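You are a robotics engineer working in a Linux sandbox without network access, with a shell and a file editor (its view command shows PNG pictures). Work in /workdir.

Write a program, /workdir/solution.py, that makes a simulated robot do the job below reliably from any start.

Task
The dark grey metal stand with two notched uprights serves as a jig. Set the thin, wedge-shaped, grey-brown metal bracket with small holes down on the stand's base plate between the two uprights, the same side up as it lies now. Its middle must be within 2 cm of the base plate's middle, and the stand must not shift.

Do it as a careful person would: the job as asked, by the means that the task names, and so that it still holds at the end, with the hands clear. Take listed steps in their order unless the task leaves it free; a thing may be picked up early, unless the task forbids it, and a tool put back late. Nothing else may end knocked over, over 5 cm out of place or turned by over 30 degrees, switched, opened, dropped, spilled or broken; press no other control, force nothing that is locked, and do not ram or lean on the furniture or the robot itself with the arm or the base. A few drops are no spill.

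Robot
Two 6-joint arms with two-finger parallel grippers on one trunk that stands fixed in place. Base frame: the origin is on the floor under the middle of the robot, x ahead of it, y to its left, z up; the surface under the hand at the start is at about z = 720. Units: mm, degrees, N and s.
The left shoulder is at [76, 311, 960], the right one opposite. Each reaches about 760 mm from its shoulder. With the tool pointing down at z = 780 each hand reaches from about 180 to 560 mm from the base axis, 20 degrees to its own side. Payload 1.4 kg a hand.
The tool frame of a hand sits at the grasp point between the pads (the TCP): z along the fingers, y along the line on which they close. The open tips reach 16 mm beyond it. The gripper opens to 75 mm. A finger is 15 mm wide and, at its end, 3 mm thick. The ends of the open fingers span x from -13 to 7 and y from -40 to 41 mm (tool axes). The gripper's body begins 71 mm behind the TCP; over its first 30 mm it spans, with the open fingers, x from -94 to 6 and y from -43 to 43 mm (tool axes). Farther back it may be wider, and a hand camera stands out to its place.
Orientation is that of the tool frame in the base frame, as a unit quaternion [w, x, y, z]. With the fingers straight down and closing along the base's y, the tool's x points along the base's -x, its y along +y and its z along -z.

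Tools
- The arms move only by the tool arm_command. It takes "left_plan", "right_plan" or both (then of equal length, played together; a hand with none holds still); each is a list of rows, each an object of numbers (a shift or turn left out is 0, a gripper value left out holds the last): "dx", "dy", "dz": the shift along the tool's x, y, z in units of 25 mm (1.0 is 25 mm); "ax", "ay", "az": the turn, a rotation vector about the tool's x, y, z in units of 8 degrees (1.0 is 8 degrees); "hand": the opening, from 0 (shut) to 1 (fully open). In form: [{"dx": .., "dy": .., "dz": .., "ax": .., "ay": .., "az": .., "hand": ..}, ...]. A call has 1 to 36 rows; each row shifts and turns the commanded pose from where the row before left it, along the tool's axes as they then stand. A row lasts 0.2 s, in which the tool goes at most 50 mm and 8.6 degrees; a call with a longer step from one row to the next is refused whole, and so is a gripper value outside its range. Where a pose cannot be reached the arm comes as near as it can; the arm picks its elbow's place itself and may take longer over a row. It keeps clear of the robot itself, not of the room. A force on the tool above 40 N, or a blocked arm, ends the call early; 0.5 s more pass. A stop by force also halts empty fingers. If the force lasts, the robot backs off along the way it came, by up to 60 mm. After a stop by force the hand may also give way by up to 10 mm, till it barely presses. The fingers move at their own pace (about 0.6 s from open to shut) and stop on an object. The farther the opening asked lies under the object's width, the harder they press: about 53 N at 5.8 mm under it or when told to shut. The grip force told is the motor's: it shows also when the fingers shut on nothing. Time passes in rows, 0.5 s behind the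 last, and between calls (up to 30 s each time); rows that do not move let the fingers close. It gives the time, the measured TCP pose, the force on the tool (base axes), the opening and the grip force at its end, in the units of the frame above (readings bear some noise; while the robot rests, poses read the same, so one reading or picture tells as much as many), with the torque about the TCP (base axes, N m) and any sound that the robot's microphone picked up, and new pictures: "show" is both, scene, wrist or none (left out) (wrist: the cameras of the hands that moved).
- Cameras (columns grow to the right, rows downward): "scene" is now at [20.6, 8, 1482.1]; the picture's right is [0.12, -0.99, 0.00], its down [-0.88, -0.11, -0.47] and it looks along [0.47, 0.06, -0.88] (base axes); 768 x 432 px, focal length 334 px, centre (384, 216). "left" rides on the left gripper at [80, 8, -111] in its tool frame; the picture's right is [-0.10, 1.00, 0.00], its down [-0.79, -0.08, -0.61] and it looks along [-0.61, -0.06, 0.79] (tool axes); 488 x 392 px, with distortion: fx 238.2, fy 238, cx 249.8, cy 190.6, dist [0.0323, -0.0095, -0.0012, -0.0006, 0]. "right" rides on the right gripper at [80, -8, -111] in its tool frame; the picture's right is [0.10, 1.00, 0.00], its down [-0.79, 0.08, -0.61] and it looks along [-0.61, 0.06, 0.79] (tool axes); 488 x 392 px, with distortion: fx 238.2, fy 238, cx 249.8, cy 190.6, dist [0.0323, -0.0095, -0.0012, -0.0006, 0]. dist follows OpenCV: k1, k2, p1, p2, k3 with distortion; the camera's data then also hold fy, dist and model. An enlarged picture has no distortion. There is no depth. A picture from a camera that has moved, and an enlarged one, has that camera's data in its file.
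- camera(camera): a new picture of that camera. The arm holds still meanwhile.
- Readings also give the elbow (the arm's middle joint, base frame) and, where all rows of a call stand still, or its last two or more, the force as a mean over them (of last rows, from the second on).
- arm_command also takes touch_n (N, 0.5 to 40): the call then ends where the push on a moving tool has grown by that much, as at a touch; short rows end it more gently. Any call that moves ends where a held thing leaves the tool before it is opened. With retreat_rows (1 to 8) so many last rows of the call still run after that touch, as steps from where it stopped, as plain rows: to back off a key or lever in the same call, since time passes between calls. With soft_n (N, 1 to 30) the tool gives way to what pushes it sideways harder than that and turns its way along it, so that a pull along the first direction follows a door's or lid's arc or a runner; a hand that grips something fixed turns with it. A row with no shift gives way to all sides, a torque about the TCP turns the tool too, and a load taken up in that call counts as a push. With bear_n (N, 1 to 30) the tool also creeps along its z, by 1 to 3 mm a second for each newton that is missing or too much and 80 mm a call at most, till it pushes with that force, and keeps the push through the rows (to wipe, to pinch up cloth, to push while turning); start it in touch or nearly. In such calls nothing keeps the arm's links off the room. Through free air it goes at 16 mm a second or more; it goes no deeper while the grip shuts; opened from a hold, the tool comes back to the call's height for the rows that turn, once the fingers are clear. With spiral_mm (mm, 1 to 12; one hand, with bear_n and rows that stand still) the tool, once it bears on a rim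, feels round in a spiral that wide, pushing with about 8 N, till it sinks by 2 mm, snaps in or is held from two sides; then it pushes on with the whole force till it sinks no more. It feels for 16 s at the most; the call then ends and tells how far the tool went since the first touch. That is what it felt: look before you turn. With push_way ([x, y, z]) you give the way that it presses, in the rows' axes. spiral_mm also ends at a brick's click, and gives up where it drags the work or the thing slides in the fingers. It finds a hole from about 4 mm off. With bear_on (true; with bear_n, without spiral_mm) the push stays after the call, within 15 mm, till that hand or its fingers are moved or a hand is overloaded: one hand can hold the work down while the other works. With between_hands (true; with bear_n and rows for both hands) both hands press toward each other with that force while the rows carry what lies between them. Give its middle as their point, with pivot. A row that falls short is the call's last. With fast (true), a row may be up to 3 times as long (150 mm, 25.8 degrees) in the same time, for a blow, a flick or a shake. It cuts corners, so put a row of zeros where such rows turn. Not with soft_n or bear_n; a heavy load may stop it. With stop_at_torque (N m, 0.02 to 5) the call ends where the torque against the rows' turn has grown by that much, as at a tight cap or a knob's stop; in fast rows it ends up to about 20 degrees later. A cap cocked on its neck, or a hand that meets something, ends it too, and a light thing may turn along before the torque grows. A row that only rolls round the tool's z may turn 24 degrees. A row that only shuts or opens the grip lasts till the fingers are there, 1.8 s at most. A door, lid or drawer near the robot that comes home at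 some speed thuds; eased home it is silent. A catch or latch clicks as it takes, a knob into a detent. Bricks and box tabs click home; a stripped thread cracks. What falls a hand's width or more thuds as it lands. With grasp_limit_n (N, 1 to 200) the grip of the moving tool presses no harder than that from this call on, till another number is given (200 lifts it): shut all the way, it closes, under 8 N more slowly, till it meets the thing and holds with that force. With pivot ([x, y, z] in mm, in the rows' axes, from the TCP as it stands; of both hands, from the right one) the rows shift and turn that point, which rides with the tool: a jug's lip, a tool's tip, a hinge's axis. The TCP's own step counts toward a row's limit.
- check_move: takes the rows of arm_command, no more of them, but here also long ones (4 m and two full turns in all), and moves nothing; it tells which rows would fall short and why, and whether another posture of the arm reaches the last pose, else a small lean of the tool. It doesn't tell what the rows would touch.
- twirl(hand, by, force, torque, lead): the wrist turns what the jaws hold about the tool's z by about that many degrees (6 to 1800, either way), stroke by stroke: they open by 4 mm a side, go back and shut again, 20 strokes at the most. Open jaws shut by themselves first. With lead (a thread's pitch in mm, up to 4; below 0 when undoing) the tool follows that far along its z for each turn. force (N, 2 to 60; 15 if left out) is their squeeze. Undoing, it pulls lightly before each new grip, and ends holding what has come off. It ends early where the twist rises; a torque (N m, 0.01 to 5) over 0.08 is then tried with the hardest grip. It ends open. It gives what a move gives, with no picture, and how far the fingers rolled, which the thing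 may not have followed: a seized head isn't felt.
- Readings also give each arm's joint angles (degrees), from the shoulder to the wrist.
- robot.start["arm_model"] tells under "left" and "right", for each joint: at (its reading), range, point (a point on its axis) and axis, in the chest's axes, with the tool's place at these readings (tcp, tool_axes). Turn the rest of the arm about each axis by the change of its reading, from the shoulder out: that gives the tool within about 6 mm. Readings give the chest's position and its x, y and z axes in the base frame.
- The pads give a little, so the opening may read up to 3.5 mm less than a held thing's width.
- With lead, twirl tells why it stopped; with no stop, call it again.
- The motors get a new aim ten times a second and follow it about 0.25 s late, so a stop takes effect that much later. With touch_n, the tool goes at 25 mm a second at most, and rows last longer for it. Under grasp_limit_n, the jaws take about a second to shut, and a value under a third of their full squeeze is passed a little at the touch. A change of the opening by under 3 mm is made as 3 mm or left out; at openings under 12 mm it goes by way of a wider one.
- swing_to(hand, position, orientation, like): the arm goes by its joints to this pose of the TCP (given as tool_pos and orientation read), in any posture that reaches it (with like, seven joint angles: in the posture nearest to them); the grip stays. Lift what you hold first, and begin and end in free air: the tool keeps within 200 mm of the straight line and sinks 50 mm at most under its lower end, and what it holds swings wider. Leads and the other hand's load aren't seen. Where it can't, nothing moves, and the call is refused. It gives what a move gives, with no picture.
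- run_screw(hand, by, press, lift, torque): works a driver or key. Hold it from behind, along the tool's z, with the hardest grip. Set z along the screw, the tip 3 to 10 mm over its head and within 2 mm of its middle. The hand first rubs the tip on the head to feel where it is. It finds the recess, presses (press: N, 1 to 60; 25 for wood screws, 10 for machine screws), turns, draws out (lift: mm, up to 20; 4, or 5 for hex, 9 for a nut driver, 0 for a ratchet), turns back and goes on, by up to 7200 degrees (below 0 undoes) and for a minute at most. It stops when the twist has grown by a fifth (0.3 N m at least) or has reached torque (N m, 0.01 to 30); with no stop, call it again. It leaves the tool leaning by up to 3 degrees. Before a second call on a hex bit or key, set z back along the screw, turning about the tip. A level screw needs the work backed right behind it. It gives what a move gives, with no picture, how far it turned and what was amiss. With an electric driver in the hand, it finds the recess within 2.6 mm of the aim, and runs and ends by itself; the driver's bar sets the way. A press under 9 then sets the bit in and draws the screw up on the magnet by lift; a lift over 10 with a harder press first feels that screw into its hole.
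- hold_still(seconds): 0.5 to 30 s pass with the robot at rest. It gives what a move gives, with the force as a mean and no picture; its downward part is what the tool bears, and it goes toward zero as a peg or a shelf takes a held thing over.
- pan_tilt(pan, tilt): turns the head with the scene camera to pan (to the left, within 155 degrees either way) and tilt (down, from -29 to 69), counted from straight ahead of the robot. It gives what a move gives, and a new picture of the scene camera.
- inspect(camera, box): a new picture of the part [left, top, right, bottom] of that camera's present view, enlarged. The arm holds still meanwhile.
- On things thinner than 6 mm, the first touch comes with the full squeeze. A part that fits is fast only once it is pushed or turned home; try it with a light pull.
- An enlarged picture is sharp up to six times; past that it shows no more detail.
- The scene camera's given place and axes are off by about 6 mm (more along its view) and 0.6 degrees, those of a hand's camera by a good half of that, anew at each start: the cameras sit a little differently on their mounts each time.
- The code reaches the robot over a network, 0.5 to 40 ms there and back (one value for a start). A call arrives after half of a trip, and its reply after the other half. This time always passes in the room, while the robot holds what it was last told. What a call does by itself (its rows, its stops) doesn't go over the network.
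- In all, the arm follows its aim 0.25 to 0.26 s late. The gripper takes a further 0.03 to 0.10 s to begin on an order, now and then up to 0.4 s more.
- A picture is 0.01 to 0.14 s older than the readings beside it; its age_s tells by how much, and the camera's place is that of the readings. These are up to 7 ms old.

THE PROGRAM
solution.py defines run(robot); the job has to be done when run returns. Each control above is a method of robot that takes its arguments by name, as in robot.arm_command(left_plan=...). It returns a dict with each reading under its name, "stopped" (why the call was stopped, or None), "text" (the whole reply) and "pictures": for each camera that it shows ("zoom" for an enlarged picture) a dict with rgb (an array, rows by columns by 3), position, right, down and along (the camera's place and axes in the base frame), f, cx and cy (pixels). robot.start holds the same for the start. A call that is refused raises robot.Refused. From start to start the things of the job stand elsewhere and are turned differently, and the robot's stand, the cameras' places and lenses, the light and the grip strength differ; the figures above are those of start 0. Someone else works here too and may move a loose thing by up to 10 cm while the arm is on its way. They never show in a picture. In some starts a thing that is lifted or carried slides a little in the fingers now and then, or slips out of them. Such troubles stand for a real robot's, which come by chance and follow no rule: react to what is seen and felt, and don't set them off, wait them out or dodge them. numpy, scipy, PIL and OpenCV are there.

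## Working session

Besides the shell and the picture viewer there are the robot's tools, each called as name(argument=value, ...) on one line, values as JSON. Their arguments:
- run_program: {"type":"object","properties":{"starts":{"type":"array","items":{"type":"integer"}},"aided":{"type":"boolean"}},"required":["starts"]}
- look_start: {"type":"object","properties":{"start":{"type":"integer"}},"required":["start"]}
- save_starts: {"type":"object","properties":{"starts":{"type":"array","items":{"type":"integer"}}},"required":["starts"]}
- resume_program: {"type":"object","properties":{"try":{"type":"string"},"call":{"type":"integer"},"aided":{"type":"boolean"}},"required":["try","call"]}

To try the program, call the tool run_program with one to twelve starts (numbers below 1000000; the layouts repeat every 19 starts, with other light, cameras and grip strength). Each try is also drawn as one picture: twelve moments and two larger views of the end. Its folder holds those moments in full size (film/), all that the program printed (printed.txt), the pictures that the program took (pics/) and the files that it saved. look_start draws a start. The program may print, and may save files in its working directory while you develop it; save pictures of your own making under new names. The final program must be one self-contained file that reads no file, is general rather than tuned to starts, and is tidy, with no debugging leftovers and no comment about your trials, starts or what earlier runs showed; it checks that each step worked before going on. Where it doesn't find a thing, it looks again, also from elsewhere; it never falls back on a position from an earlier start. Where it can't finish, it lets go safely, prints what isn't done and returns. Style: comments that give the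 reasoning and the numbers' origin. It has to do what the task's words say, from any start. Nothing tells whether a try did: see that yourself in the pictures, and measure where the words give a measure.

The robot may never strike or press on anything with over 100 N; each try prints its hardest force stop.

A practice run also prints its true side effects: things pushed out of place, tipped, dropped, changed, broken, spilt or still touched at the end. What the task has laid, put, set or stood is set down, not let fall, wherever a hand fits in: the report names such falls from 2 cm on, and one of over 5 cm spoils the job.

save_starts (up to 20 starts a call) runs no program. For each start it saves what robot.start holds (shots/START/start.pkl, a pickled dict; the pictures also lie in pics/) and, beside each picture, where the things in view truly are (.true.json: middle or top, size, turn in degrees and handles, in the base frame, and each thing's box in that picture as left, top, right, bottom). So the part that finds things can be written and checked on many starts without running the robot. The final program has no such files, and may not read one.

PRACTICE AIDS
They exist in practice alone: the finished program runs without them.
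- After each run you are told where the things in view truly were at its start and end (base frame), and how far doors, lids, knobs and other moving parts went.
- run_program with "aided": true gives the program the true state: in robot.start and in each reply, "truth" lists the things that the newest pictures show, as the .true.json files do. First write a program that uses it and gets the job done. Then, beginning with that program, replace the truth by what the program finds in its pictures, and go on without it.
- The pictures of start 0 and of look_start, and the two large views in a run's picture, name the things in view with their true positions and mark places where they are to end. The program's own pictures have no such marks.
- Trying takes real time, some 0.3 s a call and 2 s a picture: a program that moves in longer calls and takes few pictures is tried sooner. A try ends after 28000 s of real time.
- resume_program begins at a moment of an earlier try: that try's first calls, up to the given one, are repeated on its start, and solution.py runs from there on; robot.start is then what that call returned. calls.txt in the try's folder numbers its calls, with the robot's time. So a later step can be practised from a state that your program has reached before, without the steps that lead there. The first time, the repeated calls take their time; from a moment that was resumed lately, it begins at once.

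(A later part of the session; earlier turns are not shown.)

```bash
cd /workdir; ls; ls runs | tail -30; wc -l src/*.py solution.py; cat src/c_plan.py
```

```text
dev
old
pics
runs
shots
solution.py
src
start0
v
023_start307229
023_start318251
023_start463141
023_start584267
023_start64765
023_start808291
024_start127160
024_start141166
024_start228134
024_start310655
024_start318251
024_start474297
024_start515162
024_start633301
024_start677264
024_start714854
024_start76020
024_start867764
025_start230124
025_start236657
025_start562814
025_start563498
025_start579995
025_start592606
025_start632530
025_start637605
025_start697206
025_start731591
025_start784491
025_start972948
  157 src/a_head.py
  229 src/b_vision.py
  227 src/c_plan.py
  335 src/d_job.py
  948 solution.py
 1896 total


# ------------------------------------------------------------------------------------- planning

# grip is the hand's pose in the bracket's frame. care, from 1 down, scales the margins of a plan.
Pinch = namedtuple("Pinch", "arm grip route")
Slide = namedtuple("Slide", "arm grip way")

BRACKET_POINTS = np.array([[*(a + (b - a) * s), 0.0] for s in np.arange(12) / 12
                           for a, b in zip(BRACKET_OUTLINE, np.roll(BRACKET_OUTLINE, -1, axis=0))])
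BODY_POINTS = np.array([[x, y, -71.0] for x in np.linspace(-94, 6, 6) for y in np.linspace(-43, 43, 5)]) - TIP
CAMERA_RADIUS = 22.0  # its housing is a cube of 27 mm, with its middle 13 mm behind the lens
EASY_TILT = 18.0      # the middle of what the wrist and the hand's camera allow
STEP = 15.0           # ways are checked at least this often


def camera_middle(arm):
    return np.array([[88.0, 9.0 * arm.sign, -121.0]]) - TIP


def spare_reach(arm, hands):
    """How far each of these hand poses is from the arm's limits, in mm; below 0 it is beyond them.

    The lengths are those of robot.start["arm_model"]. All joints up to the wrist lie in one upright
    plane through the shoulder, so their angles follow from the place of the wrist.
    """
    upper_arm, forearm, forearm_bend, wrist_link = 264.0, 252.3, 13.8, 74.0
    hands = shift(*arm.offset()) @ hands
    x, y, z = hands[:, :3, 0], hands[:, :3, 1], hands[:, :3, 2]
    wrist = hands[:, :3, 3] - (44.0 + TIP[0]) * x - (166.3 + TIP[2]) * z - [60.0, 300.0 * arm.sign, 960.0]
    radius = np.hypot(wrist[:, 0], wrist[:, 1])
    out = wrist * [1, 1, 0] / radius[:, None]
    across = np.cross([0, 0, 1], out)
    link = np.arctan2(z[:, 2], np.sum(z * out, axis=1))
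    ahead, up = radius - 20.0 - wrist_link * np.cos(link), wrist[:, 2] - wrist_link * np.sin(link)
    span = np.hypot(ahead, up)
    bend = np.arccos(np.clip((forearm ** 2 + span ** 2 - upper_arm ** 2) / (2 * forearm * span), -1, 1))
    pitch = np.degrees(np.arctan2(up, ahead) - bend - link) - forearm_bend
    roll = np.degrees(np.arctan2(np.sum(x * across, axis=1), np.sum(y * across, axis=1)))
    camera = apply(hands, camera_middle(arm))[:, 0]
    off_platform = np.maximum(camera[:, 0] - 170.0, camera[:, 2] - 880.0)  # as check_move tells
    per_degree = 4.0  # the hand is about 240 mm long
    return np.min([upper_arm + forearm - span, span - 150.0, per_degree * (88.0 - np.abs(pitch)),
                   per_degree * (118.0 - np.abs(roll)), off_platform], axis=0)


def gap_to_uprights(points, stand):
    """For each set of points, the least distance to the uprights."""
    local = apply(inverse(stand), points)
    return np.min([np.linalg.norm(local - np.clip(local, *upright_box(end)), axis=-1).min(axis=-1)
                   for end in (1, -1)], axis=0)


def gap_to_plate(points, stand):
    """For each set of points, the least distance to the plate as seen from above; over it, below 0."""
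    return np.max(np.abs(apply(inverse(stand), points)[..., :2]) - PLATE_BOX[1][:2], axis=-1).min(axis=-1)


def keeps_away(gaps, margin, slope=0.1):
    """Whether a way keeps this margin or, if it starts nearer than that, draws away at this slope."""
    return bool(np.all(gaps >= np.minimum(margin, gaps[0] - 2.0 + slope * STEP * np.arange(len(gaps)))))


def bulky_parts(arm, hands):
    """For each hand pose, points on the underside of the gripper's body and of the camera."""
    return np.concatenate([apply(hands, BODY_POINTS), apply(hands, camera_middle(arm)) - [0, 0, CAMERA_RADIUS]], 1)


def hand_room(arm, hands, opening, stand):
    """For each hand pose, the least of its spare reach and its gaps to the stand and the table."""
    points = np.vstack([finger_points(opening, 1), finger_points(opening, -1), BODY_POINTS])
    return np.min([spare_reach(arm, hands),
                   gap_to_uprights(apply(hands, points), stand),
                   gap_to_uprights(apply(hands, camera_middle(arm)), stand) - CAMERA_RADIUS,
                   bulky_parts(arm, hands)[..., 2].min(axis=-1) - TABLE_Z - PLATE_TOP], axis=0)


def clutter_cost(arm, hands, ground):
    """A price for low parts of the hand over loose things, which stand up to about 50 mm high."""
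    parts = bulky_parts(arm, hands)
    return 100.0 * np.any((ground.to_things(parts) < CAMERA_RADIUS) & (parts[..., 2] < TABLE_Z + 60.0))


def repeat_cost(arm, hand):
    """A price for a pose like one that this hand has tried, in vain since the bracket is still there."""
    return sum(max(0.0, 60.0 - apart(hand, tried) - np.linalg.norm(turn_between(hand, tried))) for tried in arm.tried)


def way_up(hand, height=SAFE_HEIGHT):
    """Two poses over this one: straight up at first, then drawn back, as the arm reaches less up there."""
    straight = min(height, 30.0)
    back = 0.4 * (height - straight) * hand[:2, 2] / max(np.linalg.norm(hand[:2, 2]), 0.3)
    return [shift(z=straight) @ hand, shift(*-back, height) @ hand]


def room_above(arm, hand, opening, stand):
    """The least room on the way up from this hand pose."""
    return hand_room(arm, steps_along([hand, *way_up(hand)], STEP, 8.0), opening, stand).min()


def routes_to_plate(bracket, stand):
    """Ways for the lifted bracket to a pose lengthwise over the plate's middle.

    It is carried lower than the uprights, so it comes in from one side. 90 mm beside the plate's
    middle line it passes the uprights with some 30 mm to spare.
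    """
    start = level(bracket, TABLE_Z + CARRY_HEIGHT)
    x, y, _ = (inverse(stand) @ start)[:3, 3]
    for end in (0.0, 180.0):
        def at(along, aside):
            return stand @ shift(along, aside, CARRY_HEIGHT) @ turn(z=end)
        if abs(x) < 40.0:
            yield [start, at(0, 0)]
        for aside in (90.0, -90.0):
            corner = [] if y / aside > 1 else [shift(*at(x, aside)[:3, 3]) @ turn(z=yaw_of(start))]
            yield [start, *corner, at(0, aside), at(0, 0)]


def free_routes(bracket, stand, ground, care):
    """The routes, each with its steps, that meet nothing and on which a slip would land on the mat."""
    for route in routes_to_plate(bracket, stand):
        steps = steps_along([*route, shift(z=PLATE_TOP - CARRY_HEIGHT) @ route[-1]], STEP, 8.0)
        outlines = apply(steps, BRACKET_POINTS)
        if (all(ground.to_rim(corner[:3, 3]) >= 25.0 * care for corner in route[1:-1])
                and keeps_away(gap_to_uprights(outlines, stand), 15.0 * care)
                and keeps_away(ground.to_things(outlines).min(axis=1), 12.0 * care)):
            yield route, steps


def plan_pinch(arms, bracket, stand, ground, care):
    """The best way to pinch the bracket and take it to the plate with one hand, or None.

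    Tilting the hand along the lip keeps the fingertips level and lengthens the reach. Beyond 35
    degrees the camera comes too near the table.
    """
    tips = apply(bracket @ shift(*PINCH_AT) @ turn(z=LIP_HEADING), box_corners((-12, -17, 0), (12, 17, 0)))
    if gap_to_plate(tips, stand) < 10.0 * care and not over_plate(bracket, stand):
        return None  # a finger that lands on the plate cannot reach down to the lip
    grips = [(tilt, shift(*PINCH_AT) @ hand_down(heading, tilt))
             for heading in (LIP_HEADING, LIP_HEADING - 180.0) for tilt in range(0, 36, 5)]
    picks = np.array([bracket @ grip for _, grip in grips])
    best, best_cost, routes = None, np.inf, None
    for arm in arms:
        for (tilt, grip), pick, room in zip(grips, picks, hand_room(arm, picks, PINCH_OPENING, stand)):
            if room < 20.0 * care or room_above(arm, pick, PINCH_OPENING, stand) < 10.0 * care:
                continue
            if routes is None:
                routes = list(free_routes(bracket, stand, ground, care))
            for route, steps in routes:
                route_room = hand_room(arm, steps @ grip, RELEASE_OPENING, stand).min()
                cost = (abs(tilt - EASY_TILT) + 0.7 * len(steps) + 2.0 * max(0.0, 35.0 - min(room, route_room))
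                        + clutter_cost(arm, pick[None], ground) + repeat_cost(arm, pick))
                if (route_room >= 12.0 * care and cost < best_cost
                        and room_above(arm, steps[-1] @ grip, RELEASE_OPENING, stand) >= 0.0):
                    best, best_cost = Pinch(arm, grip, route), cost
    return best


def sliding_hand(arms, bracket, way, stand, ground, care):
    """The best hand and pose to press on the bracket and draw it along this way, or None."""
    best, best_cost = None, np.inf
    press = (bracket @ shift(*PRESS_AT))[:3, 3]
    # Rolled by 90 degrees, the camera allows a steeper tilt; beyond 45 the gripper's body would touch first.
    leans = [(tilt, roll) for tilt in range(5, 46, 10) for roll in (0, 90, -90) if roll or tilt <= 35]
    for arm in arms:
        outward = np.degrees(np.arctan2(press[1] - 300.0 * arm.sign, press[0] - 60.0))
        for swing, (tilt, roll) in itertools.product((0, 35, -35, 70, -70), leans):
            cost = abs(tilt - EASY_TILT) + 0.3 * (abs(swing) + abs(roll))
            hand = shift(*press) @ hand_down(outward + swing, tilt, roll)
            if cost >= best_cost or spare_reach(arm, hand[None])[0] < 0.0:
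                continue
            end = shift(*way) @ hand
            steps = steps_along([*way_up(hand)[::-1], hand, end, *way_up(end)], STEP, 8.0)
            room = hand_room(arm, steps, 0.0, stand).min()
            cost += 2.0 * max(0.0, 30.0 - room) + clutter_cost(arm, steps, ground) + repeat_cost(arm, hand)
            if room >= 8.0 * care and cost < best_cost:
                best, best_cost = Slide(arm, inverse(bracket) @ hand, way), cost
    return best


def plan_slide(arms, bracket, stand, ground, care):
    """The shortest slide over free mat to a place where the bracket is easily pinched, or None.

    Where the way leads round a corner, this is its first leg. A slide strays by up to 15 mm, so
    what comes after it is planned with wider margins.
    """
    def is_free(start, end, margin):
        count = int(math.dist(start, end) / STEP) + 2
        outlines = apply(bracket, BRACKET_POINTS) + np.linspace([*start, 0.0], [*end, 0.0], count)[:, None]
        # The bracket turns as it slides, so on a shallow way it would rub on what it lies against.
        return all(keeps_away(gaps, margin, 0.5 * care) and gaps[-1] >= margin
                   for gaps in (gap_to_plate(outlines, stand), ground.to_things(outlines).min(axis=1)))

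    @functools.lru_cache(maxsize=None)
    def is_goal(place):
        return plan_pinch(arms, shift(*place) @ bracket, stand, ground, 1.5 * care) is not None

    @functools.lru_cache(maxsize=None)
    def leg(start, end, margin):
        return is_free(start, end, margin) and sliding_hand(arms, shift(*start) @ bracket, np.subtract(end, start),
                                                            stand, ground, care)

    def length(corner, goal):
        return math.hypot(*corner) + (0.0 if corner == goal else 150.0 + math.dist(corner, goal))

    # With its middle 35 mm inside the rim, a bracket that has strayed still lies safely on the table.
    places = [place for place in itertools.product(range(-340, 341, 20), repeat=2)
              if math.hypot(*place) > 30.0 and ground.to_rim(bracket[:2, 3] + place) >= 35.0 + 15.0 * care
              and is_free(place, place, 25.0 * care)]
    for corner, goal in sorted(itertools.product(places, repeat=2), key=lambda legs: length(*legs)):
        first = is_goal(goal) and leg((0, 0), corner, 20.0 * care)
        if first and (corner == goal or leg(corner, goal, 30.0 * care)):
            return first
    return None


def make_plan(arms, bracket, stand, ground):
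    """The next step: a pinch if one can be had, else a slide, with margins as wide as can be."""
    cares, on_plate = (1.0, 0.5, 0.2), over_plate(bracket, stand)
    for care in cares:
        plan = plan_pinch(arms, bracket, stand, ground, care)
        if plan is None and not on_plate:
            plan = plan_slide(arms, bracket, stand, ground, care)
        if plan:
            return plan
    # With its lip close to an upright, the bracket can only be drawn along the plate.
    return sliding_hand(arms, bracket, (stand - bracket)[:2, 3], stand, ground, cares[-1]) if on_plate else None
```

```bash
cd /workdir; cat src/a_head.py; cat src/d_job.py
```

```text
"""Set the wedge-shaped bracket down on the middle of the stand's base plate.

The bracket is a 1 mm sheet, too thin to be taken by its edges, but one of its long edges is bent
up into a low lip. The hand pinches that lip. The work goes in rounds:

1. With both arms drawn back, the head camera finds the stand and the bracket. If it cannot, the
   hands' cameras look from other sides.
2. If the bracket lies on the middle of the base plate, the job is done.
3. If no hand can both pinch it and reach the stand, shut fingertips slide it to a better place.
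4. Otherwise a hand pinches it, carries it low over the mat, brings it in between the uprights
   from the side and sets it down.

The arms' readings are off by millimetres and degrees, so near the work every aim is taken from the
hand's own camera. Any surprise (a thing has been moved, the grip has missed, the bracket has
slipped) ends the round, and the next one begins with a new look.

Units are mm and degrees. A pose is a 4 x 4 matrix in the base frame.
"""
import contextlib
import copy
import functools
import itertools
import math
from collections import namedtuple

import cv2
import numpy as np
from scipy.spatial.transform import Rotation

TABLE_Z = 720.0

# Bracket, measured in enlarged pictures. Its frame lies under the middle of its outline, with x
# toward the narrow end and z up. The outline runs anticlockwise; its second edge bears the lip.
BRACKET_OUTLINE = np.array([[45.0, -10.5], [45.0, -1.0], [-45.0, 27.7], [-45.0, -27.7]])
SHEET, LIP_HEIGHT = 1.0, 4.7
LIP_HEADING = 162.3              # from the narrow to the wide end
PINCH_AT = (-5.0, 14.4, SHEET)   # on the lip, abreast of the centre of mass, so that it hangs level
PRESS_AT = (-10.0, -1.0, SHEET)  # on the centre of mass, so that it slides without turning
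MIDDLE = (-3.0, 0.0, 0.0)        # between that and the outline's middle, so that either ends in place

# Stand, measured likewise. Its frame lies under the middle of the base plate, with x along it.
PLATE_LENGTH, PLATE_WIDTH, PLATE_TOP = 199.0, 68.5, 8.0
UPRIGHT_X, UPRIGHT_THICKNESS, UPRIGHT_WIDTH = 78.0, 4.0, 60.0
UPRIGHT_HEIGHT = 67.0  # of the taller one, since the two ends are not told apart

# A hand's pose is that of its tool frame moved to the corner of the fingertips that touches first.
TIP = np.array([5.0, 0.0, 16.0])
FULL_OPENING = 75.0
PINCH_OPENING = 27.0    # the inner finger lands well inside the sheet, which is 36 mm wide there
RELEASE_OPENING = 14.0  # under 12 mm the gripper would go by way of a wider opening anyway

SAFE_HEIGHT = 135.0  # every part of the hand is well above the uprights
LOOK_HEIGHT = 90.0   # still above them, and near enough for the hand's camera to measure
HOVER_HEIGHT = 14.0  # clear of the lip despite the error of that first measurement
CARRY_HEIGHT = 36.0  # clears the plate despite 12 mm of sag; a slip from here is a short fall
GOOD_ENOUGH = 11.0   # the 20 mm allowed, less 7 to the centre of mass and 2 for the error of measuring
ROUNDS = 16          # enough for three slides, the pinch and several mishaps


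class Setback(Exception):
    """The round cannot go on; the message says why."""


class Stuck(Exception):
    """Another round would not help; the message says why."""


# ---------------------------------------------------------------------------------------- poses

def shift(x=0.0, y=0.0, z=0.0):
    pose = np.eye(4)
    pose[:3, 3] = x, y, z
    return pose


def turn(x=0.0, y=0.0, z=0.0):
    """The pose that is turned by this rotation vector."""
    pose = np.eye(4)
    pose[:3, :3] = cv2.Rodrigues(np.radians(np.array([x, y, z], float)))[0]
    return pose


def inverse(pose):
    return np.linalg.inv(pose)


def apply(pose, points):
    """Points given in a frame (or in each of a stack of frames), in the frame above it."""
    return points @ np.swapaxes(pose[..., :3, :3], -1, -2) + pose[..., None, :3, 3]


def yaw_of(pose):
    return np.degrees(np.arctan2(pose[1, 0], pose[0, 0]))


def slope_of(pose):
    return np.degrees(np.arccos(np.clip(pose[2, 2], -1, 1)))


def level(pose, z=None):
    """The same place and heading without any slope, at another height if one is given."""
    return shift(*pose[:2, 3], pose[2, 3] if z is None else z) @ turn(z=yaw_of(pose))


def turn_between(a, b):
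    """The rotation vector, in a's axes, that leads from a to b."""
    return Rotation.from_matrix(a[:3, :3].T @ b[:3, :3]).as_rotvec(degrees=True)


def apart(a, b):
    """The distance between two poses as seen from above."""
    return float(np.linalg.norm(a[:2, 3] - b[:2, 3]))


def steps_along(poses, longest, widest):
    """Straight lines through the poses, cut into steps no longer and no wider in angle than given."""
    steps = [poses[0]]
    for a, b in zip(poses, poses[1:]):
        way, angle = b[:3, 3] - a[:3, 3], turn_between(a, b)
        count = int(max(np.linalg.norm(way) / longest, np.linalg.norm(angle) / widest)) + 1
        steps += [shift(*way * s) @ a @ turn(*angle * s) for s in np.arange(1, count + 1) / count]
    return np.array(steps)


def hand_down(heading, tilt, roll=0.0):
    """Fingers pointing down, then tilted forward toward the heading; the camera rides behind."""
    return turn(z=heading) @ turn(y=180.0 - tilt) @ turn(z=roll)


def box_corners(low, high):
    return np.array(list(itertools.product(*zip(low, high))), float)


def upright_box(end):
    """The lowest and the highest corner of the upright at this end (1 or -1) of the stand."""
    x = end * UPRIGHT_X
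    return (np.array([x - UPRIGHT_THICKNESS / 2, -UPRIGHT_WIDTH / 2, 0.0]),
            np.array([x + UPRIGHT_THICKNESS / 2, UPRIGHT_WIDTH / 2, UPRIGHT_HEIGHT]))


PLATE_BOX = (np.array([-PLATE_LENGTH / 2, -PLATE_WIDTH / 2, 0.0]),
             np.array([PLATE_LENGTH / 2, PLATE_WIDTH / 2, PLATE_TOP]))
BRACKET_CORNERS = np.array([[*corner, z] for corner in BRACKET_OUTLINE for z in (0.0, LIP_HEIGHT)])
# The middle and the half width of the square that holds all that the hands can reach on the table.
WORK_AREA, WORK_REACH = shift(480.0, 0.0, TABLE_Z), 400.0


def finger_points(opening, sign):
    """Points over one finger, in the hand's frame: a pyramid 78 mm long with a blunt end."""
    return np.array([[2.0 - s * (10.0 + 0.76 * back), sign * (opening / 2 + t * (3.0 + 0.36 * back)), -back]
                     for back in np.linspace(0, 78, 7) for s in (0, 0.5, 1) for t in (0, 1)])


def over_plate(pose, stand):
    x, y, _ = (inverse(stand) @ pose)[:3, 3]
    return abs(x) < PLATE_LENGTH / 2 and abs(y) < PLATE_WIDTH / 2



# --------------------------------------------------------------------------------------- moving

class Arm:
    """One arm. Its soft joints rest up to 12 mm off their aim, so aim and reading are kept apart."""

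    def __init__(self, robot, side, sign):
        self.robot, self.side, self.sign = robot, side, sign
        self.read(robot.start)
        self.aim = self.pose
        self.parked = False
        self.offsets = []
        self.tried = []  # the poses in which the hand has gone for the bracket

    def offset(self):
        """The way from a place in the survey to where this arm's readings put it. It varies with the posture."""
        return np.mean(self.offsets[-2:] or [np.zeros(3)], axis=0)

    def read(self, reply):
        w, x, y, z = reply[self.side + "_orientation"]
        tool = shift(*reply[self.side + "_tool_pos"])
        tool[:3, :3] = Rotation.from_quat([x, y, z, w]).as_matrix()
        self.pose = tool @ shift(*TIP)
        self.opening = reply[self.side + "_width"]

    def lag(self):
        return self.aim[:3, 3] - self.pose[:3, 3]

    def moved(self, way):
        """The pose that lies this far from where the hand is, turned as it is aimed."""
        return shift(*way - self.lag()) @ self.aim

    def go(self, *poses, step=40.0, opening=None):
        """Aim at these poses in turn, along straight lines, with so many mm to a row of 0.2 s."""
        tools = steps_along([self.aim, *poses], step, 7.5) @ shift(*-TIP)
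        rows = [dict(zip(("dx", "dy", "dz", "ax", "ay", "az"),
                         np.r_[(inverse(a) @ b)[:3, 3] / 25.0, turn_between(a, b) / 8.0].tolist()))
                for a, b in zip(tools, tools[1:])]
        if opening is not None:
            rows[0]["hand"] = opening / FULL_OPENING
            rows += [{"dx": 0.0}] * (4 - len(rows))  # time for the fingers to get there
        self.parked = False
        for first in range(0, len(rows), 36):
            reply = self.robot.arm_command(**{self.side + "_plan": rows[first:first + 36]})
            self.read(reply)
            # A row that is out of reach ends the call too. The next call starts where the arm got to.
            trouble = reply["stopped"] or next((key for key in reply if "out of reach" in key), None)
            if trouble:
                self.aim = self.pose
                raise Setback(f"the {self.side} arm stopped short ({trouble})")
        self.aim = poses[-1]
        if np.linalg.norm(self.lag()) > 45.0:
            self.aim = self.pose
            raise Setback(f"the {self.side} arm did not get to its aim")

    def steer(self, pose, step=15.0):
        """Bring the reading, rather than the aim, to this pose nearby."""
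        self.go(shift(*np.clip(self.lag(), -20.0, 20.0)) @ pose, step=step)

    def approach(self, pose):
        """Come down to hover over this pose. From high up, so that the joints lag as they will on the way on."""
        self.go(way_up(pose)[0], step=20.0)
        self.steer(shift(z=HOVER_HEIGHT) @ pose)

    def touch_down(self, pose, step):
        """Go down to a pose where the hand should touch, and on in steps till it sinks no more.

        Joint friction hides so light a touch from the force reading, but the height tells. The arm
        presses with only about 0.35 N for each mm that its aim lies deeper.
        """
        self.steer(pose, step=5.0)
        for _ in range(int(48.0 / step)):
            height, astray = self.pose[2, 3], (pose - self.pose)[:2, 3]
            self.go(shift(*np.clip(0.7 * astray, -step, step), -step) @ self.aim, step=2.0 * step)
            if height - self.pose[2, 3] < 0.4 * step:
                if self.pose[2, 3] < pose[2, 3] + 12.0:  # within the error of the expected height
                    return
                if self.lag()[2] < -25.0:  # more than the joints' friction alone can hold
                    raise Setback("the hand was held up above the work")
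        raise Setback("the hand found nothing under it")

    def look(self):
        """A picture from the hand's camera, in which the gripper itself is blanked out."""
        view = View(self.robot.camera(camera=self.side)["pictures"][self.side])
        for sign in (1, -1):
            view.cover(apply(self.pose, finger_points(self.opening, sign)), 6)
        view.cover(apply(self.pose, box_corners((-99, -75, -87), (1, 75, -78))), 6)  # the fingers' rail
        return view

    def park(self):
        """Rise clear of the work, then draw back in front of the shoulder, out of the head's view."""
        if self.parked:
            return
        rise = TABLE_Z + SAFE_HEIGHT - self.pose[2, 3]
        if rise > 0:
            with contextlib.suppress(Setback):  # the way on rises as well, and is easier on the joints
                self.go(*way_up(self.moved(np.zeros(3)), rise), step=20.0)
        self.go(shift(260.0, 340.0 * self.sign, 970.0) @ hand_down(0.0, 0.0))
        self.aim = self.pose  # the arm hardly sags here, so this clears any error that a stop has left in the aim
        self.parked = True


# -------------------------------------------------------------------------------------- the job

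# How far a first guess of a pose may be off, along and about its axes.
HEAD_LEEWAY = (15, 15, 10, 0.6, 0.6, 8)
HAND_LEEWAY = (10, 10, 8, 4, 4, 6)
FLAT_LEEWAY = (15, 15, 0.1, 0.1, 0.1, 8)
# A match is the sum of two shares, of colour and of edges, so over 1 it cannot rest on one alone.
# A hand that follows the bracket from close by may see half of it only, through an upright's notch.
SURE, LIKELY = 1.1, 0.9


class Lookout:
    """A camera at rest high over the table, whose view is enlarged part by part."""

    def __init__(self, robot, camera, reply):
        self.robot, self.camera = robot, camera
        self.whole = View(reply["pictures"][camera])
        self.correction = np.eye(4)

    def enlarge(self, points):
        reply = self.robot.inspect(camera=self.camera, box=self.whole.corrected(self.correction).box_round(points))
        return View(reply["pictures"]["zoom"]).corrected(self.correction)

    def overview(self):
        return self.enlarge(apply(WORK_AREA, box_corners((-330, -WORK_REACH, 0), (340, WORK_REACH, 0))))

    def find(self, overview, shape, leeway, height_at):
        """The shape's pose, or None. The likeliest places are checked in turn, each in a picture of its own."""
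        low, high = shape.outline.min(axis=0) - 35.0, shape.outline.max(axis=0) + 35.0
        for score, guess in search(overview, shape, WORK_AREA, WORK_REACH - 50.0, np.arange(0, 360, 8), count=3):
            if score > 0.3:
                guess = level(guess, height_at(guess))
                view = self.enlarge(apply(guess, box_corners((*low, 0), (*high, 0))))
                pose, match = find_near(view, shape, [guess], 16.0, leeway)
                if match > SURE:
                    return pose
        return None

    def survey(self):
        """The stand, the bracket and the map of the mat round them, or None if either is not in view."""
        overview = self.overview()
        stand = self.find(overview, PLATE, HEAD_LEEWAY if self.camera == "scene" else HAND_LEEWAY, lambda _: TABLE_Z)
        if stand is None:
            return None
        # The plate lies flat on the table, which puts the camera's height and slope right.
        levelling = level(stand, TABLE_Z) @ inverse(stand)
        self.correction = shift(*(self.whole.place - self.whole.corrected(levelling).place)[:2]) @ levelling
        stand, overview = self.correction @ stand, overview.corrected(self.correction)
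        bracket = self.find(overview, BRACKET, FLAT_LEEWAY, lambda pose: TABLE_Z + PLATE_TOP * over_plate(pose, stand))
        return None if bracket is None else (stand, level(bracket), Ground(overview, stand, bracket))


class Job:
    def __init__(self, robot):
        self.robot = robot
        self.arms = Arm(robot, "left", 1.0), Arm(robot, "right", -1.0)
        self.lookout = self.stand = self.bracket = self.ground = None
        self.doubt = None  # an arm that found the bracket far from its place in the survey, and its offset

    def park(self):
        for arm in self.arms:
            arm.park()

    def lookouts(self):
        """The head, turned this way and that; then each hand, which sees behind what hides things from the head."""
        for pan, tilt in ((0, 60), (-20, 50), (20, 50)):
            yield Lookout(self.robot, "scene", self.robot.pan_tilt(pan=pan, tilt=tilt))
        # Tilted forward, a hand's camera sees the work area above its shut fingers in the picture.
        for (x, y, tilt), arm in itertools.product(((380.0, 100.0, 20.0), (300.0, 240.0, 30.0)), self.arms):
            self.park()
            arm.go(shift(x, y * arm.sign, 1020.0) @ hand_down(-25.0 * arm.sign, tilt), opening=0.0)
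            yield Lookout(self.robot, arm.side, self.robot.camera(camera=arm.side))

    def take_stock(self):
        """With the arms drawn back, look how things lie. Returns how far the bracket is from its place."""
        self.park()
        for self.lookout in self.lookouts():
            found = self.lookout.survey()
            if found:
                break
        else:
            raise Stuck("no camera shows both the stand and the bracket")
        self.park()
        before, (self.stand, self.bracket, self.ground) = self.bracket, found
        if self.doubt and apart(self.bracket, before) < 4.0:  # it was not moved, so the offset is real
            arm, offset = self.doubt
            arm.offsets.append(offset)
        self.doubt = None
        return apart(self.bracket @ shift(*MIDDLE), self.stand)

    def check_stand(self):
        """The hand passes close by the uprights, so they have to be where they were."""
        if self.lookout.camera == "scene" and self.ground.bared(self.lookout.overview()) > 500.0:
            raise Setback("the stand is no longer where it was")

    def see_bracket(self, arm, guess, reach):
        """The bracket's pose as this hand's camera and readings give it, and the arm's offset that follows."""
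        seen, match = find_near(arm.look(), BRACKET, [guess], reach, HAND_LEEWAY)
        if match < LIKELY:
            raise Setback("the bracket is no longer where it was")
        # The bracket tells where the hand is in the survey's terms, whatever the error of the hand's slope.
        return seen, (arm.pose - self.bracket @ inverse(seen) @ arm.pose)[:3, 3]

    def hover(self, arm, grip, opening):
        """Bring the fingertips just over their place on the bracket, and look at it from there."""
        arm.tried.append(self.bracket @ grip)
        expected = shift(*arm.offset()) @ self.bracket
        arm.go(way_up(expected @ grip)[-1], opening=opening)
        arm.go(way_up(expected @ grip, LOOK_HEIGHT)[-1], step=20.0)
        seen, offset = self.see_bracket(arm, expected, 60.0)
        surprise = math.dist(offset[:2], arm.offset()[:2])
        if surprise > 14.0:  # more than the plan has room for
            self.doubt = arm, offset
            arm.tried.pop()  # the pose was not at fault
            raise Setback(f"the bracket lies {surprise:.0f} mm from where it was thought to be")
        arm.offsets.append(offset)
        self.check_stand()
        expected = shift(*offset + ((self.bracket - seen) @ grip)[:3, 3]) @ seen
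        arm.approach(expected @ grip)
        return self.see_bracket(arm, expected, 16.0)

    def touch_bracket(self, arm, grip, seen):
        """Set the fingertips down on their place on the bracket, and see that they are there."""
        allowance = np.zeros(2)
        for _ in range(3):
            arm.touch_down(shift(*allowance) @ seen @ grip, step=6.0)
            seen, _ = self.see_bracket(arm, seen, 16.0)
            miss = (arm.pose - seen @ grip)[:2, 3]
            along, across = miss @ (seen @ turn(z=LIP_HEADING))[:2, :2]
            if abs(along) < 12.0 and abs(across) < 7.0:  # half of the way from the lip to a finger
                return
            allowance -= 0.7 * miss  # most of it is the wrist giving way, which it will do again
            arm.go(*way_up(arm.moved(np.zeros(3)), LOOK_HEIGHT), step=20.0)
            arm.approach(shift(*allowance) @ seen @ grip)
        raise Setback("the fingertips keep missing their place on the bracket")

    def slide(self, plan):
        """Press the shut fingertips on the bracket and draw it over the mat. The next look checks it."""
        arm = plan.arm
        seen, _ = self.hover(arm, plan.grip, 0.0)
        self.touch_bracket(arm, plan.grip, seen)
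        end = arm.pose[:2, 3] + plan.way
        arm.go(shift(*plan.way) @ arm.aim, step=10.0)
        arm.go(shift(*np.clip(end - arm.pose[:2, 3], -20.0, 20.0)) @ arm.aim, step=10.0)  # the wrist gives way

    def see_held(self, arm, view, grip):
        """The pose of the bracket in the fingers. The opening reads 0 on so thin a lip, so only a look tells."""
        expected, *tipped = (arm.pose @ turn(y=pitch) @ inverse(grip) for pitch in (0.0, 15.0, -15.0))
        held, match = find_near(view, BRACKET, [expected], 24.0, HAND_LEEWAY)
        # One picture tells slope and distance only roughly, so a mishap has to fit clearly better.
        mishap = find_near(view, BRACKET, [*tipped, level(expected, TABLE_Z)], 24.0, HAND_LEEWAY)
        if mishap[1] > match + 0.12:
            held, match = mishap
        along, across, above = (inverse(held @ shift(*PINCH_AT) @ turn(z=LIP_HEADING)) @ arm.pose)[:3, 3]
        if match < SURE or np.hypot(across, above) > 15.0:
            raise Setback("the bracket is not in the fingers")
        if abs(along) > 25.0 or slope_of(inverse(expected) @ held) > 12.0:
            raise Setback("the bracket has slid in the fingers")
        return held

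    def carry(self, arm, grip, route, stand):
        """Lift the pinched bracket and bring it over the plate's middle, checking the grip on the way."""
        arm.go(route[0] @ grip, step=10.0)
        self.see_held(arm, arm.look(), grip)
        if len(route) > 2:
            arm.go(*[pose @ grip for pose in route[1:-1]], step=20.0)
            self.check_stand()
            self.see_held(arm, arm.look(), grip)
        for pose in route[-2:]:  # the sag is taken out before the bracket comes over the plate's edge
            arm.steer(pose @ grip)
        for _ in range(3):
            view = arm.look()
            held = self.see_held(arm, view, grip)
            view.cover(apply(held, BRACKET_CORNERS), 3)
            # The bay's sides show well from here, but its ends do not, so lengthwise the survey counts.
            bay, match = find_near(view, BAY, [stand], 16.0, (5, 6, 4, 3, 3, 3))
            along = (inverse(stand) @ held @ shift(*MIDDLE))[0, 3]
            across = (inverse(bay if match > LIKELY else stand) @ held @ shift(*MIDDLE))[1, 3]
            if np.hypot(along, across) < 4.0:
                break
            arm.go(shift(*stand[:3, :2] @ [-along, -across]) @ arm.aim, step=10.0)

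    def set_down(self, arm, stand):
        """Lower the hand onto whatever lies under it, and only then let go."""
        floor = stand[2, 3] + PLATE_TOP * over_plate(arm.pose, stand)
        try:
            arm.touch_down(arm.moved(np.array([0.0, 0.0, floor + 4.0 - arm.pose[2, 3]])), step=4.0)
        finally:
            arm.go(shift(z=4.0) @ arm.aim)  # a finger that presses would drag the bracket as it opens
            arm.go(arm.aim, opening=RELEASE_OPENING)

    def pinch_and_place(self, plan):
        arm = plan.arm
        seen, offset = self.hover(arm, plan.grip, PINCH_OPENING)
        self.touch_bracket(arm, plan.grip, seen)
        route, stand = shift(*offset) @ plan.route, shift(*offset) @ self.stand
        try:
            arm.go(arm.aim, opening=0.0)
            self.carry(arm, plan.grip, route, stand)
        finally:  # after a mishap too, the bracket is set down and not dropped
            self.set_down(arm, stand)

    def work(self):
        """Go on in rounds till a look shows the bracket in its place. Returns its distance from there."""
        for rounds_left in range(ROUNDS, -1, -1):
            try:
                distance = self.take_stock()
                if distance < GOOD_ENOUGH:
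                    return distance
                if not rounds_left:
                    raise Stuck(f"it still lies {distance:.0f} mm from there")
                plan = make_plan(self.arms, self.bracket, self.stand, self.ground)
                if plan is None:
                    raise Stuck("neither hand can get at it")
                if isinstance(plan, Pinch):
                    self.pinch_and_place(plan)
                else:
                    self.slide(plan)
            except (Setback, self.robot.Refused) as setback:
                print(f"Looking again: {setback}.")
        raise Stuck("the last look at it failed")


def run(robot):
    job = Job(robot)
    try:
        print(f"Done: the bracket lies on the base plate, {job.work():.0f} mm from its middle.")
    except Stuck as stuck:
        print(f"Not done: the bracket is not on the middle of the base plate; {stuck}.")
    for arm in job.arms:
        with contextlib.suppress(Setback, robot.Refused):
            arm.park()
```

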